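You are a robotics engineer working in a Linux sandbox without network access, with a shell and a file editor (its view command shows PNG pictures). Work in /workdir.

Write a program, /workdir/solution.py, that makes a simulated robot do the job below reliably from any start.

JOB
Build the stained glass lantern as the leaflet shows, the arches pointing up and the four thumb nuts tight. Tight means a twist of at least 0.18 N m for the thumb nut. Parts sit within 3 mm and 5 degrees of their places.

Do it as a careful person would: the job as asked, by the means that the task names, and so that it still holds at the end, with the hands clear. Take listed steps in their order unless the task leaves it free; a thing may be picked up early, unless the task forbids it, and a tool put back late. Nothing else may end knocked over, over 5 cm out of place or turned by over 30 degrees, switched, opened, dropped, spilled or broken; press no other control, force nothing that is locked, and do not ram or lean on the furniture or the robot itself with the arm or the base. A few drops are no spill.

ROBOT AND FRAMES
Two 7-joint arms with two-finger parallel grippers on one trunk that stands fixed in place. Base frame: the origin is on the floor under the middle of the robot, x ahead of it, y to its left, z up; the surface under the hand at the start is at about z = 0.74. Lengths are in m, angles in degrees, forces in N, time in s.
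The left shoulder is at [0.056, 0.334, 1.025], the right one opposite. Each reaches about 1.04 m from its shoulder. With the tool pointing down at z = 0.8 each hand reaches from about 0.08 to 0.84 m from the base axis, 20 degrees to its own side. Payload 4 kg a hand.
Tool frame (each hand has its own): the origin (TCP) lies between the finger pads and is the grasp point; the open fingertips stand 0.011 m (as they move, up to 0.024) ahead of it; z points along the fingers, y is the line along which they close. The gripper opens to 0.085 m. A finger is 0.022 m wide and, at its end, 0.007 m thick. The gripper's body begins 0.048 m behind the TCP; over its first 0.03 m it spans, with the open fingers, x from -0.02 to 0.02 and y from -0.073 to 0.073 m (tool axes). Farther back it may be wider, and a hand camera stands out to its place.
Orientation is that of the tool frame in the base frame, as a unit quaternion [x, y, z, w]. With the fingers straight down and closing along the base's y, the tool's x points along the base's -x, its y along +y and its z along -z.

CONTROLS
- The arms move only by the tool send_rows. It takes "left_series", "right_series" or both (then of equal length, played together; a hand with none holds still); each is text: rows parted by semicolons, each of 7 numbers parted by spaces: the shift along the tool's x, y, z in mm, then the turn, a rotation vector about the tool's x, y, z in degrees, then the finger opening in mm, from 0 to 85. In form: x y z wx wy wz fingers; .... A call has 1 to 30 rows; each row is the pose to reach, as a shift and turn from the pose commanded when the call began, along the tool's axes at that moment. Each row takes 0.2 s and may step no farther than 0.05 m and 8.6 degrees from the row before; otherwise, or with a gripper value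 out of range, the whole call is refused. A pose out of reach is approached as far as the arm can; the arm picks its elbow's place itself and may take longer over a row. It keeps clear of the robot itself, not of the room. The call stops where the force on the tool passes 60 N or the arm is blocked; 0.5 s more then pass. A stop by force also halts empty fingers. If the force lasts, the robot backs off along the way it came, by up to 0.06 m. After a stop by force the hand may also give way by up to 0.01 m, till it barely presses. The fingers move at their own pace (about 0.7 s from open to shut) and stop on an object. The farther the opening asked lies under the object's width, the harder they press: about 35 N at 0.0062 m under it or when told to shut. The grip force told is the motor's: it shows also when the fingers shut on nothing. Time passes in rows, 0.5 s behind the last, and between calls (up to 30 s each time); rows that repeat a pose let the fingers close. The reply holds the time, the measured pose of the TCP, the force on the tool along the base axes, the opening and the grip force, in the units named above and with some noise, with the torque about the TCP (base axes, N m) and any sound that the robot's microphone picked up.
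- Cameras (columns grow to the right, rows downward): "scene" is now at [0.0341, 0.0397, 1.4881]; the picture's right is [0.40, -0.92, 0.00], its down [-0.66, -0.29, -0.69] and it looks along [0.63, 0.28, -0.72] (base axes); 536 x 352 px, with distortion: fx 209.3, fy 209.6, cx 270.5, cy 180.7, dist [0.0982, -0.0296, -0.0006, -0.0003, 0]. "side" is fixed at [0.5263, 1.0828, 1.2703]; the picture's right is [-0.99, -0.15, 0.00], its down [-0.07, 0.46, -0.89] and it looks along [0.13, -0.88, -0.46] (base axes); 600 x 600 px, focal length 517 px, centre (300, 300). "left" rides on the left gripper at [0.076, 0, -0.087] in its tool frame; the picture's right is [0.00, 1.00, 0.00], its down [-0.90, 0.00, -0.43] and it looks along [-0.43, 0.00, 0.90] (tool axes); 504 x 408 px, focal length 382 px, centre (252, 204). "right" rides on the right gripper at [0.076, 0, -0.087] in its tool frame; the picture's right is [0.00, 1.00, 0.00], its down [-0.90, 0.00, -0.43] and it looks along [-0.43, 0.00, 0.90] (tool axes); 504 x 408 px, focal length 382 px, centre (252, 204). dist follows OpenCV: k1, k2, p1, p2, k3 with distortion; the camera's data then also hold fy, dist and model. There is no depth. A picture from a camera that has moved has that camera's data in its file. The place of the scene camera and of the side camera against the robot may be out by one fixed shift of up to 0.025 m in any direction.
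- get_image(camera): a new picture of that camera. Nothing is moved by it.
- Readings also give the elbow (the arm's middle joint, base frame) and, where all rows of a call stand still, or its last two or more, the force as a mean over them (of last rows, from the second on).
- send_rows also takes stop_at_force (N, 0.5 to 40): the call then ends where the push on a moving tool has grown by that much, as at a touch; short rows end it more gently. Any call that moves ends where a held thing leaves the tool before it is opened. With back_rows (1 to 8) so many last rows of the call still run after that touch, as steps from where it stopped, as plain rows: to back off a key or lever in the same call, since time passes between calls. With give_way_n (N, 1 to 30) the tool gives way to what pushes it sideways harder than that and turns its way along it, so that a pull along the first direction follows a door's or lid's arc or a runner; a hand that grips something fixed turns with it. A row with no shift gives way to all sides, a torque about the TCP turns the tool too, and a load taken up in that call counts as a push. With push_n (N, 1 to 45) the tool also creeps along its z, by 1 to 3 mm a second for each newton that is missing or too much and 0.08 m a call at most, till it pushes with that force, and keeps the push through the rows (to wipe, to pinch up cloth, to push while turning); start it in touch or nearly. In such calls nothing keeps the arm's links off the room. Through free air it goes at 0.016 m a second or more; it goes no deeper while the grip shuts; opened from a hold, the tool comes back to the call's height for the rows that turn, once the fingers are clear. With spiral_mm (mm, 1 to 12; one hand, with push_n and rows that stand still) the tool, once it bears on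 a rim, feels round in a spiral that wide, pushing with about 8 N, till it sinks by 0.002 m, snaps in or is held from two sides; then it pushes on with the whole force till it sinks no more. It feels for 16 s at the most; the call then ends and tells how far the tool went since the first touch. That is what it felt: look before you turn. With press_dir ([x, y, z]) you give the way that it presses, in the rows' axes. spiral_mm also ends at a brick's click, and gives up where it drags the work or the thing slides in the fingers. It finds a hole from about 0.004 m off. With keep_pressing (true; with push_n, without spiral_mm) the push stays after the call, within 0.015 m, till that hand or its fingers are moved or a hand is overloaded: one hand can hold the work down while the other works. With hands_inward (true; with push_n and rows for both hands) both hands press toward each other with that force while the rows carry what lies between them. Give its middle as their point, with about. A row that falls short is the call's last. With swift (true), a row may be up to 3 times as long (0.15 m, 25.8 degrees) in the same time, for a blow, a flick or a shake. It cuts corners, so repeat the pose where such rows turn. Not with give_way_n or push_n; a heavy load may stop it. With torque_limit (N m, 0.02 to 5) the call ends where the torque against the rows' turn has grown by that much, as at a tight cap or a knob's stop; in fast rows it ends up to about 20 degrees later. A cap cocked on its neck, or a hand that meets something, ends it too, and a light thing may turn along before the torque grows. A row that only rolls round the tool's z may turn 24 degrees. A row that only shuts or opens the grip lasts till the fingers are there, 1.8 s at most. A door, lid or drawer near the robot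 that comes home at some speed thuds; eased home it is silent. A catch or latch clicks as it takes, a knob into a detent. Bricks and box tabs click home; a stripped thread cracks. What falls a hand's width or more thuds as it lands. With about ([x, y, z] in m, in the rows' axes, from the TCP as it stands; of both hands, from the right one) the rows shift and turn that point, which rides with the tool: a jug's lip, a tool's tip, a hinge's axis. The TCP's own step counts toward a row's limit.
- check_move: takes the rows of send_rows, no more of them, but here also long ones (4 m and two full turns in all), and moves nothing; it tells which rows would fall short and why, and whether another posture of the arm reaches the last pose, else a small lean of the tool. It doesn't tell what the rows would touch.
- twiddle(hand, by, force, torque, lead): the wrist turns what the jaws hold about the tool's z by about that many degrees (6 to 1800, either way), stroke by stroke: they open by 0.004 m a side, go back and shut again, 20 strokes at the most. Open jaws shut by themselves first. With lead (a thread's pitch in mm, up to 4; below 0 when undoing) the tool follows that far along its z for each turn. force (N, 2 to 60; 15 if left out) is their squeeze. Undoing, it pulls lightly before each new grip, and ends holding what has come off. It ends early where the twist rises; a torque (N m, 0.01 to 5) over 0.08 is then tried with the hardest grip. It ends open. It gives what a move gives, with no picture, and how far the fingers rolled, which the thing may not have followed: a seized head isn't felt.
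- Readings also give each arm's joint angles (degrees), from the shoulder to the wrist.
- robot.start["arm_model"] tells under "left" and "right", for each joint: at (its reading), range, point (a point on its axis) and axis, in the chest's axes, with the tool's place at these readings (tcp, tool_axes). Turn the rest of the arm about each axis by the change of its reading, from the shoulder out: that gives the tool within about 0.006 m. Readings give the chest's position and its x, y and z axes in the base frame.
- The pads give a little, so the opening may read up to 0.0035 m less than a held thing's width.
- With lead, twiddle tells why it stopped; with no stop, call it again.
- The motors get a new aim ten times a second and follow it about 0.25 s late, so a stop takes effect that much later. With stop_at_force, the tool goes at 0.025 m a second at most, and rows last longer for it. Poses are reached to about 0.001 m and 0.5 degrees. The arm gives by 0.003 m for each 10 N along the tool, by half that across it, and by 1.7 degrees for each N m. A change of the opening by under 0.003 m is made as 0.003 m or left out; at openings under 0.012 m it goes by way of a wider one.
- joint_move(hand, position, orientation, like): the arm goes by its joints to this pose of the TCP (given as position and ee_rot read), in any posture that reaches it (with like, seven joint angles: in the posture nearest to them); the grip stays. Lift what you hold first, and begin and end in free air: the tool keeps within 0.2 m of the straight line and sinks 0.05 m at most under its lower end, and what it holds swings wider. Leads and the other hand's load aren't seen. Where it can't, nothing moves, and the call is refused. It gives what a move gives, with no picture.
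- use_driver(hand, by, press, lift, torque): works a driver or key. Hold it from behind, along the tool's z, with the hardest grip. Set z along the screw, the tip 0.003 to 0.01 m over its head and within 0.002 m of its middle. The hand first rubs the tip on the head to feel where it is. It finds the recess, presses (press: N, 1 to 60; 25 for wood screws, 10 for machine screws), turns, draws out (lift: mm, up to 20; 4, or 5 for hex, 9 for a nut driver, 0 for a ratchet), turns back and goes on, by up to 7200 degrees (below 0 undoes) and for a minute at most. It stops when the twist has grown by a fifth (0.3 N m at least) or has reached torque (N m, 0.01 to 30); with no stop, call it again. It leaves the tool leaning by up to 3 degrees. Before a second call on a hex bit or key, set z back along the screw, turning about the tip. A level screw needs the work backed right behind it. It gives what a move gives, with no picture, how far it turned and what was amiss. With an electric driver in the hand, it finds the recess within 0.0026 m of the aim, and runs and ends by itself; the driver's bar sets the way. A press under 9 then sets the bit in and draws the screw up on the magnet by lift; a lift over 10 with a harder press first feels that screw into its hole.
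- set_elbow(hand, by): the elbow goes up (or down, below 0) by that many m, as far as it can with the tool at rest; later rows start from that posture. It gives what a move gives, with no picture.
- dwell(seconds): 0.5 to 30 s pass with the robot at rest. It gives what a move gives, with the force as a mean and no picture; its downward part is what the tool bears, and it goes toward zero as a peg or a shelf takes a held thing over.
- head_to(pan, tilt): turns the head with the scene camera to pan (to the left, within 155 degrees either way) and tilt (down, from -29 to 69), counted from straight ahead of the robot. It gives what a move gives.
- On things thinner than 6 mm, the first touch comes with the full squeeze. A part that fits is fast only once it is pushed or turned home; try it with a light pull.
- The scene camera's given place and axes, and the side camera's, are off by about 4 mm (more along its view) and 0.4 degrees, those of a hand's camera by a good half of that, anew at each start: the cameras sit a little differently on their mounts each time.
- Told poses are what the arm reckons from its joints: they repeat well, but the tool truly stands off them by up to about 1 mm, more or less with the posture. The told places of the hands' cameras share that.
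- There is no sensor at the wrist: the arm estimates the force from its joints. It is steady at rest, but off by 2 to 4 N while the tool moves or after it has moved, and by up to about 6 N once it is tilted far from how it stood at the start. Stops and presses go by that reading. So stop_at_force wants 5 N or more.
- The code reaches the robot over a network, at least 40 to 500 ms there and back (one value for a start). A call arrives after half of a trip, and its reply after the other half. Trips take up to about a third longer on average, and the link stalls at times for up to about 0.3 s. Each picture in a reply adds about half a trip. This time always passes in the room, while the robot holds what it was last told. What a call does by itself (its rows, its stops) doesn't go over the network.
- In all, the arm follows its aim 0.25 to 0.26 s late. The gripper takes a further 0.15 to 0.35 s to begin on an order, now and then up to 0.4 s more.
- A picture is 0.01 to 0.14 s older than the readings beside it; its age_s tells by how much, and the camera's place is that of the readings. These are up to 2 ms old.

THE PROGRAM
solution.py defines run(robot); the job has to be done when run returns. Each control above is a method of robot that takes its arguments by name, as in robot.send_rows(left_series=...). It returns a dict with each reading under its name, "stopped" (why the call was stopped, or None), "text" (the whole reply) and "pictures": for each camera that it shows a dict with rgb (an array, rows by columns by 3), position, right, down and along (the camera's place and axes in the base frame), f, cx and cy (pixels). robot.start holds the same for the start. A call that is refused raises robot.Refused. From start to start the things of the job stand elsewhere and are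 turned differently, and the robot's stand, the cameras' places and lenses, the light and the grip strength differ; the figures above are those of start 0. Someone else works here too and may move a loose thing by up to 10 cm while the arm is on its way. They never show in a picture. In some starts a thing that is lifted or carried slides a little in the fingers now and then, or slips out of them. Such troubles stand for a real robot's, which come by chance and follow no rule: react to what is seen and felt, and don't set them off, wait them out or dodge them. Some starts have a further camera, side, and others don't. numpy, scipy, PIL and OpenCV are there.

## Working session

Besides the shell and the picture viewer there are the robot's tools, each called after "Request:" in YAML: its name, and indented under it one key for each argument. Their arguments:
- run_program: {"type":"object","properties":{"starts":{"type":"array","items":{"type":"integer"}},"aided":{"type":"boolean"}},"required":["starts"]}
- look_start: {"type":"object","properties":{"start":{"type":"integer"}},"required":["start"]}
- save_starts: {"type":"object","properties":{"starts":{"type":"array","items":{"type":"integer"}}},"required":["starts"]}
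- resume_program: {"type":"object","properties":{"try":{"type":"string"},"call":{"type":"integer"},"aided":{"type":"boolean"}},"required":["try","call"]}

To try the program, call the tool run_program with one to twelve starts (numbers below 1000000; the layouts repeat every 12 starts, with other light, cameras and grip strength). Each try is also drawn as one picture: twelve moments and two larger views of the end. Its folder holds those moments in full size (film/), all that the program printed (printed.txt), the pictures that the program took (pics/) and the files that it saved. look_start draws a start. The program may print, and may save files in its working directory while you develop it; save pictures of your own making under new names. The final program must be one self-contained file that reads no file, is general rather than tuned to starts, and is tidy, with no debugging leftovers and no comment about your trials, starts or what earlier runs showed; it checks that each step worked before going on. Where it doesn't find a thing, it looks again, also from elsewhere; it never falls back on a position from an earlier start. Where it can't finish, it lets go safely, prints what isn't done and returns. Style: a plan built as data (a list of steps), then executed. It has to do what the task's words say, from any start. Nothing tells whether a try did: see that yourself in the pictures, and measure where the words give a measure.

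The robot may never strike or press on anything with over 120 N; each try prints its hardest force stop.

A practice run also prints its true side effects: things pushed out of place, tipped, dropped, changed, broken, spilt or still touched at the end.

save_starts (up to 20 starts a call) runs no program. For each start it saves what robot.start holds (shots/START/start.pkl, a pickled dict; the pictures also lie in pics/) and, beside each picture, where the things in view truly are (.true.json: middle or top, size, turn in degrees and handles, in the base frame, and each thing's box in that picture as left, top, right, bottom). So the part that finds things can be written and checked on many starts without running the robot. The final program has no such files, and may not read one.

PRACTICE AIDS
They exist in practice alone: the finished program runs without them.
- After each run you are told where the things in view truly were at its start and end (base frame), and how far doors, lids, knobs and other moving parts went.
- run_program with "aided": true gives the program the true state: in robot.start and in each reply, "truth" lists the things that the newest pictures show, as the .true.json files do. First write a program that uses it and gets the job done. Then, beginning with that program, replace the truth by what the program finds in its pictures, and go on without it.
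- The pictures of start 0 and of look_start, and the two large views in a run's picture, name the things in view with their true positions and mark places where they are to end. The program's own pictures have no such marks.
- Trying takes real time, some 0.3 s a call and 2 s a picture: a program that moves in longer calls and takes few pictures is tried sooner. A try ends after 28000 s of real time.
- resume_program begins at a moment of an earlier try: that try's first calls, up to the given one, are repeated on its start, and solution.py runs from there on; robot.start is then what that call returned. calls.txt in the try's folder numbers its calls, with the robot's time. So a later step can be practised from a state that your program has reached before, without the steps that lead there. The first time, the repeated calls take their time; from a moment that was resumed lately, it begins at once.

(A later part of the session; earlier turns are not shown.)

```bash
cd /workdir && cat -n src/d_arm.py; cat -n src/e_bench.py
```

```text
     1	
     2	
     3	# ---------------------------------------------------------------- the arms
     4	
     5	HAND_CAMERA = (76, 0, -87)
     6	EASY_POSTURE = [0, 15, 0, 90, 0, 80, 0]
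     7	STROKE_END = 105.0
     8	ROWS_PER_CALL = 30
     9	
    10	
    11	class Arm:
    12	    """One arm with its gripper and hand camera."""
    13	
    14	    def __init__(self, rig, name):
    15	        self.rig, self.name = rig, name
    16	        start = rig.robot.start
    17	        model = start["arm_model"][name]
    18	        joints = np.array(model["point"]) * 1000
    19	        self.shoulder = joints[1] @ np.array(start["chest axes"]) + np.array(start["chest position"]) * 1000
    20	        self.upper_arm, self.forearm = norm(joints[3] - joints[1]), norm(joints[5] - joints[3])
    21	        self.hand_length = norm(np.array(model["tcp"]) * 1000 - joints[5])
    22	        self.roll_sign = np.sign(np.dot(model["axis"][6], model["tool_axes"][2]))
    23	        self.side = np.sign(self.shoulder[1])
    24	        self.parking = tool_pose((430, 540 * self.side, 1100), 180)
    25	        self.offset, camera = np.zeros(3), camera_pose(start["pictures"][name])
    26	        self.offset = camera[:3, 3] - moved(self.pose, HAND_CAMERA)
    27	        self.mount, self.mount_error = inverse(self.pose) @ camera, np.eye(4)
    28	        self.aim, self.opening = self.pose, 85.0
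    29	        self.calibrated = False
    30	        self.load, self.hold, self.grip = None, None, None
    31	
    32	    def reading(self, what):
    33	        return np.array(self.rig.reading[f"{self.name}_{what}"], float)
    34	
    35	    @property
    36	    def pose(self):
    37	        """The pose of the tool, shifted so that it agrees with the told place of the camera."""
    38	        pose = shift(*self.reading("position") * 1000 + self.offset)
    39	        pose[:3, :3] = Rotation.from_quat(self.reading("ee_rot")).as_matrix()
    40	        return pose
    41	
    42	    @property
    43	    def gap(self):
    44	        return round(float(self.reading("finger_gap")) * 1000, 1)
    45	
    46	    @property
    47	    def joint_roll(self):
    48	        return -self.roll_sign * self.reading("joint angles")[6]
    49	
    50	    @property
    51	    def twisted(self):
    52	        """Whether the shoulder or the wrist is about to flip over, or has done so."""
    53	        angles = self.reading("joint angles")
    54	        return abs(angles[0]) > 100 or angles[1] < -10 or abs(angles[4]) > 100 or angles[5] < 5
    55	
    56	    def wrist(self, pose):
    57	        return pose[:3, 3] - self.hand_length * pose[:3, 2]
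    58	
    59	    def spare_reach(self, pose):
    60	        return self.upper_arm + self.forearm - norm(self.wrist(pose) - self.shoulder)
    61	
    62	    def distance(self, places):
    63	        return np.linalg.norm(np.asarray(places)[..., :2] - self.shoulder[:2], axis=-1)
    64	
    65	    def bearing(self, place):
    66	        return heading(np.asarray(place)[:2] - self.shoulder[:2])
    67	
    68	    def roll(self, pose):
    69	        """About how far the last joint stands from the middle of its range in this pose."""
    70	        return wrapped(swing_and_yaw(pose @ DOWNWARD)[1] - self.bearing(self.wrist(pose)) - 180)
    71	
    72	    def bend(self, pose):
    73	        """About how far the wrist is bent in this pose, with the elbow up; below 0 if it is bent upward."""
    74	        way = self.wrist(pose) - self.shoulder
    75	        length, sideways = norm(way), unit(np.cross(UP, way))
    76	        cosine = (length ** 2 + self.forearm ** 2 - self.upper_arm ** 2) / (2 * length * self.forearm)
    77	        forearm = moved(turn(*sideways * np.degrees(np.arccos(np.clip(cosine, -1, 1)))), way)
    78	        return np.copysign(angle_between(forearm, pose[:3, 2]), np.cross(forearm, pose[:3, 2]) @ sideways)
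    79	
    80	    def within_reach(self, pose, spare=12.0, pivot=None):
    81	        """The pose, leaned toward the shoulder about the pivot or the TCP as far as is needed to reach it."""
    82	        pivot = pose[:3, 3] if pivot is None else pivot
    83	        axis = unit(np.cross(pivot - self.shoulder, UP))
    84	        for lean in np.arange(0, 60, 0.5):
    85	            leaned = turned_about(pose, pivot, axis * lean)
    86	            if self.spare_reach(leaned) >= spare:
    87	                break
    88	        return leaned
    89	
    90	    def line(self, start, goal, step=45.0, swing_step=6.5, start_roll=None):
    91	        """Poses along a straight line; the hand turns the way round that its last joint allows."""
    92	        (swing0, yaw0), (swing1, _) = swing_and_yaw(start @ DOWNWARD), swing_and_yaw(goal @ DOWNWARD)
    93	        roll0 = self.roll(start)
    94	        if start_roll is not None:
    95	            roll0 = start_roll + wrapped(roll0 - start_roll)
    96	        yaw_change = self.roll(goal) - roll0 + wrapped(self.bearing(self.wrist(goal)) - self.bearing(self.wrist(start)))
    97	        way = goal[:3, 3] - start[:3, 3]
    98	        count = int(np.ceil(max(norm(way) / step, (abs(yaw_change) + norm(swing1 - swing0)) / swing_step, 1)))
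    99	        return [shift(*start[:3, 3] + t * way) @ turn(*swing0 + t * (swing1 - swing0)) @ turn(z=yaw0 + t * yaw_change)
   100	                @ DOWNWARD for t in np.arange(1, count + 1) / count]
   101	
   102	    def route(self, goals, **pace):
   103	        """Poses from the present aim through all the goals."""
   104	        poses, last, roll = [], self.aim, self.joint_roll
   105	        for goal in goals:
   106	            poses += self.line(last, goal, start_roll=roll, **pace)
   107	            last, roll = goal, None
   108	        return poses
   109	
   110	    def go(self, *goals, step=40.0, **options):
   111	        """Moves straight through the goals, expecting to meet nothing."""
   112	        poses = [self.aim]
   113	        for pose in self.route(goals, step=step):
   114	            poses += steps_between(poses[-1], self.within_reach(pose, 2.0), 8.0)
   115	        stopped = self.rig.play({self: poses[1:] + poses[-1:] * 2}, **options)
   116	        if stopped:
   117	            raise Trouble(f"the {self.name} arm was stopped: {stopped}")
   118	
   119	    def creep(self, *goals):
   120	        self.go(*goals, step=20.0, stop_at_force=12)
   121	        if norm(self.pose[:3, 3] - goals[-1][:3, 3]) > 4:
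   122	            raise Trouble(f"the {self.name} arm falls short")
   123	
   124	    def unwind(self, goal):
   125	        """Goes to the goal by the joints, into an easy posture."""
   126	        self.rig.call("joint_move", hand=self.name, position=list((goal[:3, 3] - self.offset) / 1000),
   127	                      orientation=list(Rotation.from_matrix(goal[:3, :3]).as_quat()), like=EASY_POSTURE)
   128	        self.aim = self.pose
   129	
   130	    def lower(self, depth, step=1.2, force=7.0):
   131	        """Goes down by depth, or till something is met. Tells how far it went."""
   132	        goal, start = shift(z=-depth) @ self.aim, self.pose[2, 3]
   133	        self.rig.play({self: self.route([goal, goal], step=step)}, free=False, stop_at_force=force)
   134	        self.check_load()
   135	        return start - self.pose[2, 3]
   136	
   137	    def stroke(self, axis, step, torque):
   138	        """Shuts the fingers and turns clockwise round an upright axis. Tells whether the twist rose by torque."""
   139	        self.opening = 0.0
   140	        poses = [turned_about(shift(z=-THREAD_PITCH * angle / 360) @ self.aim, axis, -angle * UP)
   141	                 for angle in np.arange(0, max(self.joint_roll + STROKE_END, step), step)[:ROWS_PER_CALL]]
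   142	        stopped = self.rig.play({self: poses}, free=False, torque_limit=torque)
   143	        self.check_load()
   144	        if stopped and "torque" not in stopped:
   145	            raise Trouble(f"the {self.name} arm was stopped: {stopped}")
   146	        return bool(stopped)
   147	
   148	    def roll_back(self, place):
   149	        """Opens the fingers a little and rolls the hand back for a new stroke, ending upright at the place."""
   150	        self.opening = self.hold.width + 9
   151	        angles = np.linspace(0, self.joint_roll - STROKE_END, int(abs(self.joint_roll - STROKE_END) / 22) + 2)
   152	        poses = [self.aim @ turn(z=angle) for angle in angles]
   153	        self.rig.play({self: poses + [tool_pose(place, swing_and_yaw(poses[-1] @ DOWNWARD)[1])] * 2})
   154	
   155	    def holds(self):
   156	        return abs(self.gap - self.hold.width) < min(3.5, 0.5 * self.hold.width)
   157	
   158	    def check_load(self):
   159	        if self.load and not self.holds():
   160	            raise Trouble(f"the {self.load.name} is not between the fingers")
   161	
   162	    def set_opening(self, opening):
   163	        self.opening = opening
   164	        self.rig.play({self: [self.aim]}, free=False)
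   165	
   166	    def look(self):
   167	        view = View(self.rig.robot.get_image(camera=self.name)["pictures"][self.name], self)
   168	        if self.load:
   169	            self.load.move_to(view.tool @ inverse(self.grip))
   170	        return view
   171	
   172	
   173	class Rig:
   174	    """The robot: its two arms and their latest readings."""
   175	
   176	    def __init__(self, robot):
   177	        self.robot, self.reading = robot, robot.start
   178	        self.arms = [Arm(self, "left"), Arm(self, "right")]
   179	
   180	    def other(self, arm):
   181	        return self.arms[1 - self.arms.index(arm)]
   182	
   183	    def call(self, control, **arguments):
   184	        try:
   185	            self.reading = getattr(self.robot, control)(**arguments)
   186	        except self.robot.Refused as refusal:
   187	            raise Trouble(f"the robot refused a move: {refusal}") from refusal
   188	        return self.reading["stopped"]
   189	
   190	    def play(self, routes, free=True, **options):
   191	        """Plays a list of poses for one arm or each. Free moves end in free air, where a reading tells the aim."""
   192	        count = max(len(poses) for poses in routes.values())
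   193	        routes = {arm: poses + poses[-1:] * (count - len(poses)) for arm, poses in routes.items()}
   194	        for first in range(0, count, ROWS_PER_CALL):
   195	            parts = {arm: poses[first:first + ROWS_PER_CALL] for arm, poses in routes.items()}
   196	            series = {f"{arm.name}_series": self.rows(arm, poses) for arm, poses in parts.items()}
   197	            stopped = self.call("send_rows", **series, **options)
   198	            for arm, poses in parts.items():
   199	                arm.aim = arm.pose if stopped else poses[-1]
   200	            if stopped:
   201	                return stopped
   202	        if free:
   203	            for arm in routes:
   204	                error = inverse(arm.aim) @ arm.pose
   205	                share = 0.35 if norm(error[:3, 3]) < 1.5 and norm(turn_of(error)) < 1.0 else 1.0
   206	                arm.aim = arm.aim @ shift(*error[:3, 3] * share) @ turn(*turn_of(error) * share)
   207	        return None
   208	
   209	    @staticmethod
   210	    def rows(arm, poses):
   211	        steps = [inverse(arm.aim) @ pose for pose in poses]
   212	        turns = [turn_of(step) for step in steps]
   213	        for i in range(1, len(turns)):
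   214	            other_way = turns[i] * (1 - 360 / max(norm(turns[i]), 1e-9))
   215	            if norm(other_way - turns[i - 1]) < norm(turns[i] - turns[i - 1]):
   216	                turns[i] = other_way
   217	        return ";".join(" ".join(f"{value:.3f}" for value in (*step[:3, 3], *rotation, arm.opening))
   218	                        for step, rotation in zip(steps, turns))
     1	
     2	
     3	# ---------------------------------------------------------------- what stands on the table
     4	
     5	KIT = [(BASE, 1), (RACK, 1), (HOLDER, 1), (CROWN, 1), (ROOF, 1), (CANDLE, 1), (NUT, 4)]
     6	TABLE_AREA = (260, -620), (1160, 780)
     7	SPOTS = np.mgrid[300:860:8, -500:620:8].reshape(2, -1).T.astype(float)
     8	LEAST_MERIT = 0.72
     9	
    10	
    11	def standing(thing, height=None):
    12	    """The pose of the thing if it stood quite upright."""
    13	    return placed(*thing.place[:2], thing.place[2] if height is None else height, swing_and_yaw(thing.pose)[1])
    14	
    15	
    16	def settle(thing):
    17	    """Takes the small errors out of the pose of a thing that rests on something."""
    18	    if not thing.kind.period:
    19	        thing.pose = placed(*thing.place, heading(thing.pose[:3, 2])) @ turn(y=lean_of(thing.pose))
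    20	    for axis in np.vstack([thing.pose[:3, :3].T, -thing.pose[:3, :3].T]):
    21	        if angle_between(axis, UP) < 3:
    22	            thing.pose = turned_about(thing.pose, thing.middle, np.degrees(np.cross(axis, UP)))
    23	    if thing.lowest < TABLE + 3:
    24	        thing.pose = shift(z=TABLE - thing.lowest) @ thing.pose
    25	
    26	
    27	def upside_down(thing):
    28	    return Thing(thing.kind, turned_about(thing.pose, thing.middle, 180 * thing.pose[:3, 0]))
    29	
    30	
    31	class Bench:
    32	    """The things on the table as they were last seen."""
    33	
    34	    def __init__(self, seats):
    35	        self.seats = seats
    36	        self.things, self.failed_grasps = [], []
    37	        self.chart, self.bare = None, None
    38	
    39	    @property
    40	    def base(self):
    41	        return self.all_of(BASE)[0]
    42	
    43	    @property
    44	    def pieces(self):
    45	        return [piece for thing in self.things for piece in thing.pieces]
    46	
    47	    def all_of(self, kind):
    48	        return [piece for piece in self.pieces if piece.kind is kind]
    49	
    50	    def carrier(self, piece):
    51	        return next(thing for thing in self.things if piece in thing.pieces)
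    52	
    53	    def put(self, piece, carrier=None):
    54	        """Notes that the piece now rides on the carrier, or on nothing."""
    55	        former = self.carrier(piece)
    56	        (self.things if former is piece else former.riders).remove(piece)
    57	        (carrier.riders if carrier else self.things).append(piece)
    58	
    59	    def obstacles(self, *spared):
    60	        spared = [piece for thing in spared if thing for piece in thing.pieces]
    61	        return np.vstack([moved(piece.pose, piece.kind.shape.skin) for piece in self.pieces if piece not in spared])
    62	
    63	    def homes(self, thing):
    64	        """The free slots and seats that the thing fits, each with its carrier."""
    65	        homes = [(carrier.pose @ slot, carrier) for carrier in self.things for kind, slot in carrier.kind.slots
    66	                 if kind is thing.kind]
    67	        homes += [(self.base.pose @ seat.pose, self.base) for seat in self.seats if seat.part == thing.name]
    68	        return [(pose, carrier) for pose, carrier in homes
    69	                if not any(rider is not thing and norm(rider.middle - Thing(thing.kind, pose).middle) < 12
    70	                           for rider in carrier.riders)]
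    71	
    72	    def is_home(self, thing, pose, carrier):
    73	        if carrier is not self.base:
    74	            return alike(thing.kind, thing.pose, pose, 6, 8)
    75	        return any(alike(thing.kind, thing.pose, shift(z=height) @ pose, 2.5, 3)
    76	                   for height in ((0, 2, 4, 6) if thing.kind is NUT else (0,)))
    77	
    78	    def seek(self, thing, chart, count=5):
    79	        """Moves an upright thing to where the chart shows it best. Tells whether it was found."""
    80	        others = [piece for piece in self.pieces if piece not in thing.pieces]
    81	        taken = np.zeros(chart.size[::-1], bool)
    82	        for other in others:
    83	            taken |= chart.footprint(other.points())
    84	        start, best, best_pose = thing.pose, 0.0, thing.pose
    85	        for score, pose in chart.candidates(thing, thing.kind.period, 40):
    86	            column, row = np.int32((pose[:2, 3] - chart.low) / chart.CELL + 0.5)
    87	            if taken[row, column] or count == 0:
    88	                continue
    89	            count -= 1
    90	            thing.move_to(pose)
    91	            views = sorted(chart.views, key=lambda view: -len(view.edges_of(thing, others)))[:2]
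    92	            support = max(fit(thing, [view], others, (4, 4, 2, 0, 0, 4)) for view in views[::-1])
    93	            if support > 0.45 and support * score > best:
    94	                best, best_pose = support * score, standing(thing, start[2, 3])
    95	        yaw = swing_and_yaw(inverse(start) @ best_pose)[1]
    96	        thing.move_to(best_pose @ turn(z=wrapped(yaw, thing.kind.period or 360) - yaw))
    97	        return best > 0
    98	
    99	    def take_stock(self, views):
   100	        """Looks for all that is still missing from the kit."""
   101	        self.chart = Chart(views, *TABLE_AREA)
   102	        for kind, count in KIT:
   103	            while len(self.all_of(kind)) < count:
   104	                thing = new_thing(kind)
   105	                if not self.seek(thing, self.chart):
   106	                    raise Trouble(f"no {kind.name} was found")
   107	                self.things.append(thing)
   108	        self.bare = cv2.medianBlur(np.uint8(self.chart.bare()), 9) > 0
   109	        for thing in self.things:
   110	            self.bare |= cv2.dilate(np.uint8(self.chart.footprint(thing.points())), np.ones((25, 25))) > 0
   111	
   112	    def refresh(self, views, others):
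   113	        """Betters the places of those of the other things that the views show well."""
   114	        for thing in self.things:
   115	            start = thing.pose
   116	            if thing in others and lean_of(start) < 1 and fit(thing, views, others, (2, 2, 0, 0, 0, 2)) < 0.6:
   117	                thing.move_to(start)
   118	                if thing is self.base and all(len(view.edges_of(thing, others)) > 200 for view in views):
   119	                    self.seek(thing, Chart(views, thing.place[:2] - 150, thing.place[:2] + 150))
   120	
   121	    def search(self, thing, views):
   122	        """Moves a part to the pose, any way up, that best explains what no other thing does. Tells if it was found."""
   123	        others = [piece for piece in self.pieces if piece is not thing]
   124	        self.refresh(views, others)
   125	        edges = edges_in_space(views, others)
   126	        edges = edges[self.chart.read(self.bare, edges) > 0.5]
   127	        if len(edges) < 20:
   128	            return False
   129	        matcher, homes = Matcher(thing.kind, edges), self.homes(thing)
   130	        solids, found = [planes for other in others for planes in other.solids()], []
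   131	        for pose in [pose for pose, _ in homes] + [thing.pose] + matcher.likely_poses(12):
   132	            trial = Thing(thing.kind, pose)
   133	            support = fit(trial, views, others, (4, 4, 4, 8, 8, 8), shift(*trial.middle), (4, 2.5, 1.5, 1.5))
   134	            home = next((carrier for pose, carrier in homes if self.is_home(trial, pose, carrier)), None)
   135	            doubt = -0.15 if home else (3 * inside(trial.points(), solids, -4).mean() + (trial.lowest < TABLE - 4)
   136	                                        + 1 - self.chart.read(self.bare, trial.points()).mean())
   137	            if thing.kind is PANE:
   138	                scores = colour_scores(trial, views, [trial, *others])
   139	                doubt += scores.max() - scores[list(PANE_COLOURS).index(thing.name)]
   140	            found.append((support + matcher.rating(trial.pose) - doubt, trial.pose, home))
   141	        merit, pose, home = max(found, key=lambda item: item[0])
   142	        if merit < LEAST_MERIT:
   143	            return False
   144	        thing.pose = pose
   145	        self.put(thing, home)
   146	        if not home:
   147	            self.tell_top_from_bottom(thing, views)
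   148	            settle(thing)
   149	        return True
   150	
   151	    def tell_top_from_bottom(self, thing, views):
   152	        """Some parts have the same outline either way up; unless their marks say otherwise, they stand upright."""
   153	        if thing.kind in (PANE, CANDLE, POST):
   154	            others = [piece for piece in self.pieces if piece is not thing]
   155	            score = {PANE: arch_score, CANDLE: wick_score}.get(thing.kind, lambda *_: 0)
   156	            thing.pose = max(thing, upside_down(thing),
   157	                             key=lambda way: score(way, views, [way, *others]) + 0.01 * way.pose[2, 2]).pose
   158	
   159	    def name_panes(self, views):
   160	        panes = self.all_of(PANE)
   161	        scores = np.array([colour_scores(pane, views, self.pieces) for pane in panes])
   162	        if not scores.any(axis=1).all():
   163	            raise Trouble("the colour of a pane cannot be seen")
   164	        for pane, index in zip(panes, linear_sum_assignment(scores, maximize=True)[1]):
   165	            pane.name = list(PANE_COLOURS)[index]
   166	
   167	    def face_front(self, views):
   168	        """Turns the frame of the base so that its brass plaque lies toward -y. Tells whether that was seen."""
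   169	        base = self.base
   170	
   171	        def warmth(pose, xs):
   172	            points = moved(pose, [(x, -67.8, z) for x in xs for z in (8, 10, 12)])
   173	            colours = np.vstack([np.empty((0, 3))] + [view.colour_at(points, self.pieces, base) for view in views
   174	                                                      if moved(inverse(pose), view.eye)[1] < -100])
   175	            return np.mean(colours[:, 0] - colours[:, 2]) if len(colours) else np.nan
   176	
   177	        poses = [base.pose @ turn(z=yaw) for yaw in range(0, 360, 90)]
   178	        brass = np.nan_to_num([warmth(pose, range(-18, 19, 3)) - warmth(pose, (-54, -48, -42, 42, 48, 54)) for pose in poses])
   179	        base.pose = poses[int(brass.argmax())]
   180	        return brass.max() - np.sort(brass)[-2] > 0.08
   181	
   182	    def room_for(self, thing, spared=(), kept_free=()):
   183	        """A map of how much room the thing would have round it at each place on the table."""
   184	        chart, blocked = self.chart, ~self.bare
   185	        for points in [other.points() for other in self.things if other not in (thing, *spared)] + list(kept_free):
   186	            blocked |= chart.footprint(points)
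   187	        own = chart.footprint(thing.points()[:, :2] - thing.place[:2] + chart.low + 60 * chart.CELL, (121, 121))
   188	        free = cv2.filter2D(np.float32(blocked), -1, np.float32(own)) < 0.5
   189	        room = cv2.distanceTransform(np.uint8(free), cv2.DIST_L2, 5) * chart.CELL
   190	        return lambda places: chart.read(room, places)
```

```bash
cd /workdir && cat -n src/e_holds.py; cat -n src/g_plan.py
```

```text
     1	
     2	
     3	# ---------------------------------------------------------------- choosing a hold
     4	
     5	TILTS = (0, 10, 20, 30, 40, 50)
     6	ROUND = (0, 20, 160, 180, 200, 340)
     7	ALONG_PANE = [(0, z) for z in range(14, 91, 19)]
     8	ROUND_PANE = [(x, z) for x in (-25, 0, 25) for z in (14, 52, 90) if x or z != 52]
     9	
    10	# Grips for parts that have fallen over: the width, the turns about the part's axis, the spots (x, z) to aim at,
    11	# the angles from its top, and how far the fingertips pass the spot.
    12	SIDE_GRIPS = {
    13	    POST: [(20, (0, 90, 180, 270), [(0, z) for z in range(15, 96, 16)], range(45, 136, 15), (8, 2))],
    14	    CANDLE: [(38, ROUND, [(0, 24), (0, 34)], range(45, 181, 15), (14, 8))],
    15	    NUT: [(25.4, ROUND, [(0, 6)], range(60, 181, 8), (9, 6, 4))],
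    16	    ROOF: [(18, ROUND, [(0, 61)], range(60, 141, 8), (8, 5, 2)), (72.2, ROUND, [(0, 9)], range(76, 173, 12), (10,))],
    17	    PANE: [(4, (0, 180), ROUND_PANE, range(0, 181, 15), (10,)),
    18	           (78.5, (90, 270), ALONG_PANE, range(50, 131, 20), (8,)),
    19	           (78.5, (90, 270), ALONG_PANE, (90,), (1.7,)),
    20	           (78.5, (90, 270), ALONG_PANE, (80, 100), (-0.25,)),
    21	           (78.5, (90, 270), ALONG_PANE, (70, 110), (-2.2,))],
    22	}
    23	MEETING_PLACE = (520, 0, 990)
    24	WIDE = (1, 10, 25)
    25	
    26	
    27	class Hand:
    28	    """The room that the hand takes, with what it carries."""
    29	
    30	    def __init__(self, gap, load=None, grip=None):
    31	        self.solids, self.corners = hand_shape(gap).solids, hand_shape(gap).corners
    32	        if load:
    33	            self.solids = self.solids + Thing(load.kind, inverse(grip)).solids()
    34	            self.corners = np.vstack([self.corners, moved(inverse(grip), load.kind.shape.corners)])
    35	
    36	    def lowest(self, pose):
    37	        return moved(pose, self.corners)[:, 2].min()
    38	
    39	    def meets(self, pose, obstacles, margin):
    40	        local = moved(inverse(pose), obstacles)
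    41	        near = np.all((local > self.corners.min(0) - margin) & (local < self.corners.max(0) + margin), axis=1)
    42	        return inside(local[near], self.solids, margin).any()
    43	
    44	
    45	@dataclass(eq=False)
    46	class Hold:
    47	    arm: Arm
    48	    width: float
    49	    grip: np.ndarray            # the tool in the frame of the thing
    50	    effort: float = 0.0
    51	    lean: float = None          # of an upright thing, once the fingers have straightened it
    52	    spin: np.ndarray = None     # how the thing is turned in its seat; None if it cannot be mounted in this hold
    53	
    54	    def grasp(self, thing):
    55	        if self.lean is None:
    56	            return thing.pose @ self.grip
    57	        return standing(thing) @ turned_about(self.grip, 8 * UP, (self.lean, 0, 0))
    58	
    59	
    60	def open_width(width):
    61	    return min(width + 18, 85)
    62	
    63	
    64	def backed(pose, distance):
    65	    return pose @ shift(z=-distance)
    66	
    67	
    68	def top_grip(kind, yaw, tilt):
    69	    """The pose of the tool in the frame of a thing that it holds from above, with the hand tilted toward yaw."""
    70	    corner_drop = 11 * np.sin(np.radians(tilt))
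    71	    tips = turn(z=yaw) @ shift(-(12 - corner_drop) * np.tan(np.radians(tilt)), 0, kind.tip_height + corner_drop)
    72	    return tips @ tool_pose((0, 0, 0), 0, -tilt) @ shift(z=-tip_lead(kind.width))
    73	
    74	
    75	@lru_cache(maxsize=None)
    76	def side_grips(kind):
    77	    """The width, pose and effort of each grip for a part that has fallen over."""
    78	    grips = []
    79	    for width, *choices in SIDE_GRIPS.get(kind, ()):
    80	        for yaw, (x, z), angle, depth, camera_side in itertools.product(*choices, (1, -1)):
    81	            grip = (turn(z=yaw) @ shift(x, 0, z) @ turn(y=camera_side * angle) @ DOWNWARD
    82	                    @ shift(z=depth - tip_lead(width)))
    83	            if not Hand(width + 4).meets(grip, kind.shape.skin, 0.5):
    84	                wobble = {PANE: z / 60, ROOF: 3 * (z < 30)}.get(kind, 0)
    85	                grips.append((width, grip, 2 + max(8 - depth, 0) / 4 + wobble))
    86	    return grips
    87	
    88	
    89	def cheapest(options, *costs):
    90	    """The least sum of the costs and the option that has it. A cost is only worked out while its option can win."""
    91	    heap = [(0.0, 0, i, option) for i, option in enumerate(options)]
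    92	    while heap:
    93	        total, stage, i, option = heapq.heappop(heap)
    94	        if stage == len(costs):
    95	            return total, option
    96	        total += costs[stage](option)
    97	        if total < np.inf:
    98	            heapq.heappush(heap, (total, stage + 1, i, option))
    99	    return np.inf, None
   100	
   101	
   102	def strain(arm, pose, rise):
   103	    """How awkward a pose is for an arm that must also lift from it; endless if it cannot be done."""
   104	    if pose[2, 2] > -np.cos(np.radians(68)) or arm.spare_reach(shift(z=rise) @ pose) < 7:
   105	        return np.inf
   106	    spare, roll, bend = arm.spare_reach(shift(z=rise) @ pose), abs(arm.roll(pose)), arm.bend(pose)
   107	    across = -arm.side * arm.bearing(arm.wrist(backed(pose, 60)))
   108	    if roll > 140 or abs(bend) > 110 or across > 72:
   109	        return np.inf
   110	    return ((roll / 110) ** 2 + max(30 - spare, 0) / 15 + max(bend - 100, 0) / 10 + np.clip(20 - bend, 0, 45) / 15
   111	            + max(across - 48, 0) / 10)
   112	
   113	
   114	def stance(thing, width, grip):
   115	    """The cost and pose of the best way to set a thing on the table from a grip: upright, or else lying."""
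   116	    kind = thing.kind
   117	    square = turn(z=90 - heading(grip[:3, 1]))
   118	    leans = [(lean / 20, lean) for lean in np.arange(0, kind.rises_from + 1, 4)]
   119	    leans += [(6 + abs(extra) / 6, kind.lies_at + extra) for extra in (-24, -12, 0, 12, 24)]
   120	    options = []
   121	    for (cost, lean), side in itertools.product(leans, (1, -1)):
   122	        pose = turn(y=side * lean) @ square
   123	        pose = shift(z=TABLE - Thing(kind, pose).lowest) @ pose
   124	        tilt = lean_of(pose @ grip @ DOWNWARD)
   125	        if tilt < 55 and Hand(width).lowest(pose @ grip) > TABLE:
   126	            options.append((cost + tilt / 40, pose))
   127	    return min(options, key=lambda option: option[0], default=(np.inf, None))
   128	
   129	
   130	class Planner:
   131	    """Chooses how the hands take one thing and where they bring it."""
   132	
   133	    def __init__(self, bench, thing):
   134	        self.bench, self.thing, self.obstacles = bench, thing, bench.obstacles(thing)
   135	
   136	    def top_holds(self, arms, tilts=TILTS, in_the_air=False):
   137	        kind = self.thing.kind
   138	        leans = (None,) if in_the_air or lean_of(self.thing.pose) > 7 else kind.leans
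   139	        return [Hold(arm, kind.width, top_grip(kind, yaw, tilt), tilt / 15 + abs(lean or 0) / 4, lean)
   140	                for arm, yaw, tilt, lean in itertools.product(arms, np.arange(0, 360, kind.grip_period), tilts, leans)]
   141	
   142	    def side_holds(self, arms):
   143	        upright = lean_of(self.thing.pose) < 7
   144	        return [Hold(arm, width, grip, effort + 6 * upright)
   145	                for arm in arms for width, grip, effort in side_grips(self.thing.kind)]
   146	
   147	    def crowding(self, width, pose, obstacles=None, margins=(1, 4, 8)):
   148	        """How near the open hand comes to the obstacles on its way to a pose; endless if it meets one."""
   149	        hand, obstacles = Hand(open_width(width)), self.obstacles if obstacles is None else obstacles
   150	        if any(hand.meets(backed(pose, margins[0] + back), obstacles, margins[0]) for back in (0, 30, 70, 120)):
   151	            return np.inf
   152	        return sum(0.7 * hand.meets(backed(pose, margin), obstacles, margin) for margin in margins[1:])
   153	
   154	    def best_hold(self, holds, *further_costs):
   155	        """The hold that is easiest to take, all costs counted, or None."""
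   156	        def reach(hold):
   157	            grasp = hold.grasp(self.thing)
   158	            if Hand(hold.width).lowest(grasp) < TABLE:
   159	                return np.inf
   160	            failures = sum(alike(BASE, grasp, failed, 60, 25) and grasp[:3, 0] @ failed[:3, 0] > 0.9
   161	                           for failed in self.bench.failed_grasps)
   162	            return (hold.effort + strain(hold.arm, grasp, 20) + (not hold.arm.calibrated) + 3 * failures
   163	                    + max(lean_of(grasp @ DOWNWARD) - 45, 0) / 4)
   164	
   165	        return cheapest(holds, reach, lambda hold: self.crowding(hold.width, hold.grasp(self.thing)), *further_costs)[1]
   166	
   167	    def mounting(self, arm, grip, seat):
   168	        """The cost of the easiest way to lower the thing into its seat in this grip, and its spin in the seat."""
   169	        kind, pose = self.thing.kind, self.bench.base.pose @ seat.pose
   170	        return cheapest([turn(z=spin) for spin in range(0, 360, kind.period or 15)],
   171	                        lambda spin: strain(arm, pose @ spin @ grip, seat.drop + 8),
   172	                        lambda spin: self.crowding(kind.width, pose @ spin @ grip))
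   173	
   174	    def hold_to_mount(self, arms, seat):
   175	        holds = self.top_holds(arms, (0,) if self.thing.kind is NUT else TILTS)
   176	        hold = self.best_hold(holds, lambda hold: self.mounting(hold.arm, hold.grip, seat)[0])
   177	        return hold and replace(hold, spin=self.mounting(hold.arm, hold.grip, seat)[1])
   178	
   179	    def hold_to_draw(self, arms, way):
   180	        """The fingers keep a thing best if they close along the way that it is drawn."""
   181	        return self.best_hold(self.top_holds(arms),
   182	                              lambda hold: strain(hold.arm, shift(*way) @ hold.grasp(self.thing), 0),
   183	                              lambda hold: 6 * (1 - abs(hold.grasp(self.thing)[:3, 1] @ unit(way))))
   184	
   185	    def hold_to_move(self, arms):
   186	        """Any hold in which the thing can be lifted, to be set down better or handed over."""
   187	        return self.best_hold(self.top_holds(arms) + self.side_holds(arms),
   188	                              lambda hold: 0 if self.thing.kind is PANE else stance(self.thing, hold.width, hold.grip)[0])
   189	
   190	    def resting_place(self, arm, builder, kept_free=()):
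   191	        """Where the arm sets down what it holds: in a roomy place within easy reach of the builder arm, or None."""
   192	        thing, pose = self.thing, stance(self.thing, arm.hold.width, arm.grip)[1]
   193	        if pose is None:
   194	            return None
   195	        room, distance = self.bench.room_for(thing, kept_free=kept_free)(SPOTS), builder.distance(SPOTS)
   196	        costs = (np.linalg.norm(SPOTS - thing.place[:2], axis=1) / 150 + np.maximum(70 - room, 0) / 15
   197	                 + np.maximum(np.abs(distance - 520) - 90, 0) / 15 + np.maximum(arm.distance(SPOTS) - 760, 0) / 15)
   198	        options = [(costs[i], placed(*SPOTS[i], 0, yaw) @ pose) for i in np.argsort(costs + 1e3 * (room < 15))[:600:12]
   199	                   for yaw in range(0, 360, 15) if room[i] >= 15]
   200	        if thing.kind is PANE and lean_of(pose) < 45:
   201	            options = [(0, slot @ turn(z=spin)) for slot, carrier in self.bench.homes(thing) if carrier.kind is RACK
   202	                       for spin in (0, 180)]
   203	
   204	        def raising(rest):
   205	            """What is laid down has to be taken again, by a hand that slants from its top."""
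   206	            top, spot = heading(rest[:3, 2]), moved(rest, thing.kind.tip_height * UP)
   207	            poses = tool_pose(spot, top, -45), tool_pose(spot, top + 180, 45)
   208	            return min(10, *(strain(builder, pose, 20) + self.crowding(thing.kind.width, pose, None, WIDE) for pose in poses))
   209	
   210	        option = cheapest(options, lambda option: option[0], lambda option: strain(arm, option[1] @ arm.grip, 30),
   211	                          lambda option: self.crowding(arm.hold.width, option[1] @ arm.grip, None, WIDE),
   212	                          lambda option: raising(option[1]) if lean_of(option[1]) > 60 else 0)[1]
   213	        return option and option[1]
   214	
   215	    def meeting(self, giver, taker):
   216	        """The cost and the pose of the thing for passing it from one hold to another, the hands forming a V."""
   217	        ways = giver.grip[:3, 2], taker.grip[:3, 2]
   218	        if not 40 < angle_between(*ways) < 132:
   219	            return np.inf, None
   220	        down, across = unit(ways[0] + ways[1]), unit(ways[0] - ways[1]) * giver.arm.side
   221	        upright = np.eye(4)
   222	        upright[:3, :3] = np.cross(across, down), -across, -down
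   223	        upright = upright @ shift(*-Thing(self.thing.kind, np.eye(4)).middle)
   224	        poses = [placed(*MEETING_PLACE, yaw) @ turn(x=roll) @ turn(y=-pitch) @ upright
   225	                 for yaw, roll, pitch in itertools.product((0, -30, 30), (0, -15, 15), (0, 20))]
   226	        cost, pose = cheapest(poses, *(lambda pose, hold=hold: strain(hold.arm, pose @ hold.grip, 0)
   227	                                       + (lean_of(pose @ hold.grip @ DOWNWARD) / 60) ** 2 for hold in (giver, taker)))
   228	        for moving, still in ((taker, giver), (giver, taker)):
   229	            if cost < np.inf:
   230	                cost += self.crowding(moving.width, moving.grip, moved(still.grip, hand_shape(still.width).skin), (6, 14, 25))
   231	        return cost, pose
   232	
   233	    def hold_to_take_over(self, giver, taker, seat):
   234	        """A hold for the taker in which it can mount the thing, or else from which the giver can take it back."""
   235	        def finals(arm):
   236	            holds = self.top_holds([arm], in_the_air=True)
   237	            endings = [self.mounting(arm, hold.grip, seat) for hold in holds]
   238	            return [replace(hold, effort=hold.effort + cost, spin=spin)
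   239	                    for hold, (cost, spin) in zip(holds, endings) if cost < np.inf]
   240	
   241	        def best_after(hold, holds, *further_costs):
   242	            return cheapest(holds, lambda other: other.effort, lambda other: self.meeting(hold, other)[0], *further_costs)
   243	
   244	        present, returns = replace(giver.hold, grip=giver.grip), finals(giver)
   245	        return (best_after(present, finals(taker))[1]
   246	                or best_after(present, self.side_holds([taker]), lambda hold: min(best_after(hold, returns)[0], 20))[1])
     1	
     2	
     3	# ---------------------------------------------------------------- the plan
     4	
     5	@dataclass(frozen=True, eq=False)
     6	class Seat:
     7	    """Where a part sits on the base. It goes there straight down, and meets its guides when it is drop above."""
     8	    part: str
     9	    pose: np.ndarray
    10	    drop: float
    11	
    12	
    13	@dataclass(frozen=True)
    14	class Step:
    15	    text: str
    16	    action: callable
    17	    arguments: tuple = ()
    18	
    19	
    20	# The parts in the order of the leaflet, in the frame of the base: its plaque marks the front, toward -y.
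    21	SEATS = [
    22	    Seat("candle", shift(z=PLATE_TOP), 9),
    23	    *[Seat("post", shift(x, y, POST_FOOT), ROD_TOP - POST_FOOT) for x, y in CORNERS],
    24	    Seat("green pane", placed(0, ROD_SPACING, PLATE_TOP, 0), POST_TOP - PLATE_TOP),
    25	    Seat("yellow pane", placed(-ROD_SPACING, 0, PLATE_TOP, 90), POST_TOP - PLATE_TOP),
    26	    Seat("red pane", placed(ROD_SPACING, 0, PLATE_TOP, 90), POST_TOP - PLATE_TOP),
    27	    Seat("blue pane", placed(0, -ROD_SPACING, PLATE_TOP, 0), POST_TOP - PLATE_TOP),
    28	    Seat("crown plate", shift(z=POST_TOP), ROD_TOP - POST_TOP),
    29	    *[Seat("thumb nut", shift(x, y, CROWN_TOP), ROD_TOP - CROWN_TOP) for x, y in CORNERS],
    30	    Seat("roof", shift(z=POST_TOP + COLLAR_TOP - 8), 8),
    31	]
    32	
    33	PLAN = [
    34	    Step("find the kit", Builder.take_stock),
    35	    Step("bring the base within reach", Builder.bring_base_within_reach),
    36	    Step("find the front of the base", Builder.study_base),
    37	    Step("tell the panes apart", Builder.study_rack),
    38	    *[Step(f"mount a {seat.part}", Builder.mount, (seat,)) for seat in SEATS],
    39	]
    40	
    41	TRIES = 8
    42	
    43	
    44	def attempt(builder, step):
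    45	    """Does one step, anew after each trouble. Tells whether it was done."""
    46	    for tried in range(TRIES):
    47	        try:
    48	            if tried:
    49	                builder.free_hands()
    50	                builder.find_lost()
    51	            step.action(builder, *step.arguments)
    52	            return True
    53	        except Exception as trouble:
    54	            print(f"Trying to {step.text}: {trouble}.")
    55	            if isinstance(trouble, DeadEnd):
    56	                break
    57	    return False
    58	
    59	
    60	def run(robot):
    61	    builder = Builder(robot, SEATS)
    62	    undone = list(itertools.dropwhile(lambda step: attempt(builder, step), PLAN))
    63	    attempt(builder, Step("take the hands away", Builder.finish))
    64	    print("Not done: " + "; ".join(step.text for step in undone) + "." if undone else "The lantern is built.")
```

```bash
cd /workdir && cat -n src/f_skills.py | sed -n 1,260p
```

```text
     1	
     2	
     3	# ---------------------------------------------------------------- the work
     4	
     5	SURVEY = [(540, 20, 0), (620, 32, 0), (720, 42, 0), (720, 42, 260), (620, 32, 260), (540, 20, 260)]
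     6	ALL_ROUND = (-130, -65, 0, 65, 130)
     7	SEARCH_PLACES = np.array(list(itertools.product((450, 640, 830), range(-380, 600, 190))), float)
     8	BUILDING_REACH, PANE_REACH = 630.0, 705.0
     9	TIGHT_TORQUE, SURE_TORQUE = 0.23, 0.35
    10	THREAD_TURN = 360 * 6 / THREAD_PITCH
    11	PROBES = [(-0.8, 0), (0.8, 0), (-1.6, 0), (1.6, 0), (0, -0.8), (0, 0.8), (-2.4, 0), (2.4, 0), (0, -1.6), (0, 1.6)]
    12	SNUG, SLID = (0.8, 0.6, 2, 0.3, 2, 0.3), (1.0, 0.6, 10, 1, 6, 3)
    13	
    14	
    15	class Builder:
    16	    def __init__(self, robot, seats):
    17	        self.rig, self.bench = Rig(robot), Bench(seats)
    18	        self.lost, self.tightened = [], []
    19	        self.front_known = False
    20	
    21	    @property
    22	    def base(self):
    23	        return self.bench.base
    24	
    25	    @property
    26	    def loaded_arm(self):
    27	        return next((arm for arm in self.rig.arms if arm.load), None)
    28	
    29	    def nearest_arm(self, place):
    30	        return min(self.rig.arms, key=lambda arm: arm.distance(place))
    31	
    32	    # ------------------------------------------------------------ getting about
    33	
    34	    def survey(self):
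    35	        """Pictures of the whole table, from both hands at once."""
    36	        views = []
    37	        for x, tilt, sideways in SURVEY:
    38	            goals = {arm: tool_pose((x, 260 * arm.side - 40 + sideways, 1090), 180, -tilt) for arm in self.rig.arms}
    39	            if self.rig.play({arm: arm.route([goal, goal]) for arm, goal in goals.items()}):
    40	                raise Trouble("an arm was stopped above the table")
    41	            views += [arm.look() for arm in self.rig.arms]
    42	        return views
    43	
    44	    def park(self, arm):
    45	        if norm(arm.aim[:3, 3] - arm.parking[:3, 3]) > 20:
    46	            self.arch(arm, arm.parking)
    47	
    48	    def travel(self, arm, goal):
    49	        if not self.rig.other(arm).load:
    50	            self.park(self.rig.other(arm))
    51	        self.arch(arm, goal)
    52	
    53	    def arch(self, arm, goal):
    54	        """Goes up, across and down, high enough to clear everything."""
    55	        hand, obstacles = Hand(max(arm.gap, arm.opening), arm.load, arm.grip), self.bench.obstacles(arm.load)
    56	        if arm.twisted:
    57	            arm.go(shift(z=max(obstacles[:, 2].max() + 120 - hand.lowest(arm.aim), 0)) @ arm.aim)
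    58	            arm.unwind(arm.parking)
    59	        for height in np.arange(TABLE + 128, TABLE + 300, 10):
    60	            ends = [arm.within_reach(shift(z=max(height - hand.lowest(pose), 0)) @ pose, 6) for pose in (arm.aim, goal)]
    61	            if not any(hand.meets(pose, obstacles, 10) for pose in ends[:1] + arm.line(*ends, step=20)):
    62	                break
    63	        arm.go(*ends, goal)
    64	        arm.check_load()
    65	
    66	    def view_of(self, arm, place, roll=0.0, height=220.0, slant=0.35):
    67	        """A slanting view of a place on the table; with no roll the camera looks back toward the robot."""
    68	        spot = np.append(place[:2], TABLE)
    69	        pose = tool_pose(spot + height * UP, arm.bearing(spot) + 180 + roll) @ shift(x=slant * height - 20)
    70	        self.travel(arm, arm.within_reach(pose, pivot=spot))
    71	        return arm.look()
    72	
    73	    def look_round(self, place, height):
    74	        arm = self.loaded_arm or min(self.rig.arms, key=lambda arm: arm.distance(place) - 400 * arm.calibrated)
    75	        rolls = ALL_ROUND if arm.roll(arm.aim) < 0 else ALL_ROUND[::-1]
    76	        return [self.view_of(arm, place, roll, height) for roll in rolls]
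    77	
    78	    # ------------------------------------------------------------ getting ready
    79	
    80	    def take_stock(self):
    81	        self.bench.take_stock(self.survey())
    82	
    83	    def bring_base_within_reach(self):
    84	        """Draws the base over the table, if it stands too far off for the hands to turn all its nuts."""
    85	        base = self.base
    86	        if self.nearest_arm(base.place).distance(base.place) < BUILDING_REACH:
    87	            return
    88	        paths = base.place[:2] + (SPOTS - base.place[:2])[:, None] * np.linspace(0.2, 1, 9)[:, None]
    89	        loose = [thing for thing in self.bench.things if thing.kind in (NUT, CANDLE, ROOF, CROWN)]
    90	        room, room_if_cleared = (self.bench.room_for(base, spared)(paths).min(1) for spared in ([], loose))
    91	        beyond = np.min([arm.distance(SPOTS) for arm in self.rig.arms], axis=0) - (BUILDING_REACH - 12)
    92	        cost = (np.linalg.norm(SPOTS - base.place[:2], axis=1) + 20 * np.maximum(beyond, 0)
    93	                + 5 * np.maximum(18 - room, 0) + 400 * (room < 7) + 1e6 * (room_if_cleared < 7))
    94	        way = np.append(SPOTS[cost.argmin()] - base.place[:2], 0)
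    95	        swept = np.vstack([base.points(), base.points() + way])
    96	        for thing in sorted(loose, key=lambda thing: not self.is_held(thing)):
    97	            while self.is_held(thing) or inside(thing.points(), [hull(swept)], 5).any():
    98	                self.set_down(self.loaded_arm or self.pick_up(thing), [swept])
    99	                self.find_lost()
   100	        goal = base.place + way
   101	        self.draw(base, way)
   102	        if norm(base.place - goal) > 12:
   103	            raise Trouble("the base did not follow the hand")
   104	
   105	    def study_base(self, arm=None):
   106	        """Looks at the base from all round, which shows the errors of the camera and where the plaque is."""
   107	        arm = arm or self.nearest_arm(self.base.place)
   108	        views, sightings = [], []
   109	        for roll in ALL_ROUND:
   110	            views.append(self.view_of(arm, self.base.place, roll))
   111	            self.relocate(self.base, views[-1])
   112	            sightings.append(self.base.place)
   113	        calibrate(arm, views, sightings, self.base, self.bench.pieces)
   114	        self.front_known = self.front_known or self.bench.face_front(views)
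   115	        for roll in (-138, 138, -90, 90, 0):
   116	            if not self.front_known:
   117	                views.append(self.view_of(arm, self.base.place, roll, slant=1.0))
   118	                self.front_known = self.bench.face_front(views)
   119	        if not self.front_known:
   120	            raise Trouble("the plaque on the base cannot be seen")
   121	
   122	    def study_rack(self):
   123	        rack = self.bench.all_of(RACK)[0]
   124	        arm = self.nearest_arm(rack.place)
   125	        views = [self.view_of(arm, rack.place)]
   126	        self.relocate(rack, views[0])
   127	        views += [self.view_of(arm, rack.place, roll) for roll in (-135, 135)]
   128	        if fit(rack, views, self.bench.pieces) < 0.5:
   129	            raise Trouble("the pane rack has moved")
   130	        self.bench.name_panes(views)
   131	        for pane in rack.riders:
   132	            self.bench.tell_top_from_bottom(pane, views)
   133	
   134	    # ------------------------------------------------------------ finding things again
   135	
   136	    def is_held(self, thing):
   137	        return any(arm.load is thing for arm in self.rig.arms)
   138	
   139	    def miss(self, thing, trouble):
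   140	        """Notes that a thing has to be sought before the step begins anew."""
   141	        self.lost.append(thing)
   142	        raise Trouble(trouble)
   143	
   144	    def relocate(self, thing, view, least=0.5):
   145	        """Finds a thing in a view, near where it was."""
   146	        carrier, others = self.bench.carrier(thing), self.bench.pieces
   147	        start, held = carrier.pose, self.is_held(thing)
   148	        spread = (2, 2, 2, 1, 1, 1) if held else (5, 5, 1.5, 0, 0, 5)
   149	        if fit(carrier, [view], others, spread, shift(*carrier.middle), (12, 8, 5, 3, 2, 1.5)) < least:
   150	            carrier.move_to(start)
   151	            if not held:
   152	                self.miss(carrier, f"the {carrier.name} is not where it was")
   153	        if not held:
   154	            carrier.move_to(shift(z=start[2, 3] - carrier.place[2]) @ carrier.pose)
   155	        if thing is not carrier and fit(thing, [view], others, (1, 1, 0.3, 1.5, 1.5, 2), widths=(5, 3, 2, 1.5)) < 0.3:
   156	            self.miss(thing, f"the {thing.name} is not where it was")
   157	
   158	    def find_again(self, thing):
   159	        """Seeks a thing round the place where it was last known to be, and then all over the table."""
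   160	        last = thing.middle[:2]
   161	        for place in [last, *sorted(SEARCH_PLACES, key=lambda place: norm(place - last))]:
   162	            views = self.look_round(place, 330)
   163	            if thing.kind in (BASE, RACK, HOLDER):
   164	                if self.bench.seek(thing, Chart(views, place - 240, place + 240)):
   165	                    return
   166	            elif self.bench.search(thing, views) and self.bench.search(thing, self.look_round(thing.middle, 225)):
   167	                return
   168	        raise DeadEnd(f"the {thing.name} was not found")
   169	
   170	    def free_hands(self):
   171	        """Draws back the hands that hold nothing, or no longer hold what they did."""
   172	        for arm in self.rig.arms:
   173	            arm.aim = arm.pose
   174	            if arm.load and not arm.holds():
   175	                arm.load.move_to(arm.pose @ inverse(arm.grip))
   176	                self.lost.append(arm.load)
   177	                self.let_go(arm)
   178	            elif not arm.load and Hand(arm.gap).lowest(arm.aim) < TABLE + 200:
   179	                self.withdraw(arm)
   180	
   181	    def find_lost(self):
   182	        while self.lost:
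   183	            if not self.is_held(self.lost[0]):
   184	                self.find_again(self.lost[0])
   185	            self.lost = [thing for thing in self.lost if thing is not self.lost[0]]
   186	
   187	    # ------------------------------------------------------------ taking and setting down
   188	
   189	    def take(self, thing, hold):
   190	        arm = hold.arm
   191	        arm.opening = 85.0
   192	        self.bench.failed_grasps.append(hold.grasp(thing))
   193	        for distance in (130, 45):
   194	            (self.travel if distance == 130 else Arm.creep)(arm, arm.within_reach(backed(hold.grasp(thing), distance), 5))
   195	            self.relocate(thing, arm.look(), 0.5 if lean_of(thing.pose) < 7 else 0.38)
   196	        arm.set_opening(open_width(hold.width))
   197	        arm.creep(backed(hold.grasp(thing), 42), hold.grasp(thing))
   198	        arm.set_opening(0.0)
   199	        x, _, z = moved(inverse(hold.grasp(thing)), arm.pose[:3, 3])
   200	        arm.hold, arm.grip = hold, hold.grip @ shift(x, 0, z)
   201	        if not arm.holds():
   202	            arm.set_opening(open_width(hold.width))
   203	            self.miss(thing, f"the fingers missed the {thing.name}")
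   204	        self.bench.failed_grasps.pop()
   205	        arm.load = thing
   206	
   207	    def lift(self, thing, hold):
   208	        """Takes a thing and lifts it, along its axis if it may stand in a slot. Tells which arm has it."""
   209	        self.take(thing, hold)
   210	        self.bench.put(thing)
   211	        arm = hold.arm
   212	        pose = arm.aim @ inverse(arm.grip)
   213	        arm.go(shift(*20 * (pose[:3, 2] if lean_of(pose) < 15 else UP)) @ arm.aim, step=8.0)
   214	        arm.check_load()
   215	        return arm
   216	
   217	    def pick_up(self, thing):
   218	        """Lifts a thing in any hold, to be set down better or handed over."""
   219	        hold = Planner(self.bench, thing).hold_to_move(self.rig.arms)
   220	        if not hold:
   221	            raise DeadEnd(f"no hand can get at the {thing.name}")
   222	        for arm in self.rig.arms:
   223	            if not arm.calibrated and (thing.kind is PANE or arm is hold.arm and hold.lean is None):
   224	                self.study_base(arm)
   225	        return self.lift(thing, hold)
   226	
   227	    def see_load(self, arm, view):
   228	        """Finds how the load sits in the fingers, where it may have slid down or swung."""
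   229	        thing, others = arm.load, self.bench.pieces
   230	        frame = view.tool @ turn(y=np.degrees(np.arctan2(-view.tool[2, 0], -view.tool[2, 2])))
   231	        start, margin = thing.pose, 0.04 if thing.kind is PANE else 0.12
   232	        support = fit(thing, [view], others, SNUG, frame, (8, 5, 3, 2, 1.5, 1.5))
   233	        if support + margin < 0.97:
   234	            snug, thing.pose = thing.pose if support > 0.35 else start, start
   235	            guesses = [(0, 0, depth, 0, swing, 0) for depth in range(0, 31, 5) for swing in (0, -7, 7, -14, 14, -22, 22)]
   236	            slid = best_fit(thing, [view], others, guesses, spread=SLID, frame=frame, widths=(12, 8, 5, 3, 2, 1.5))
   237	            if slid < max(support + margin, 0.5 + norm(thing.middle - Thing(thing.kind, start).middle) / 100):
   238	                thing.pose = snug
   239	        arm.grip = inverse(thing.pose) @ view.tool
   240	
   241	    def let_go(self, arm):
   242	        arm.set_opening(open_width(arm.hold.width - 6))
   243	        arm.load = None
   244	        self.withdraw(arm)
   245	
   246	    def withdraw(self, arm):
   247	        arm.go(arm.within_reach(backed(arm.aim, 45), 5), step=10.0)
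   248	        arm.opening = 85.0
   249	        arm.go(arm.within_reach(backed(arm.aim, 57), 5))
   250	
   251	    def set_down(self, arm, kept_free=()):
   252	        """Sets the load down in a roomy place: upright if the hold allows it, or else lying handier."""
   253	        thing = arm.load
   254	        for _ in range(3):
   255	            rest = Planner(self.bench, thing).resting_place(arm, self.nearest_arm(self.base.place), kept_free)
   256	            if rest is None:
   257	                raise DeadEnd(f"there is no way to set the {thing.name} down")
   258	            self.travel(arm, shift(z=28) @ rest @ arm.grip)
   259	            self.see_load(arm, arm.look())
   260	            if alike(thing.kind, thing.pose, shift(z=28) @ rest, 6, 4):
```

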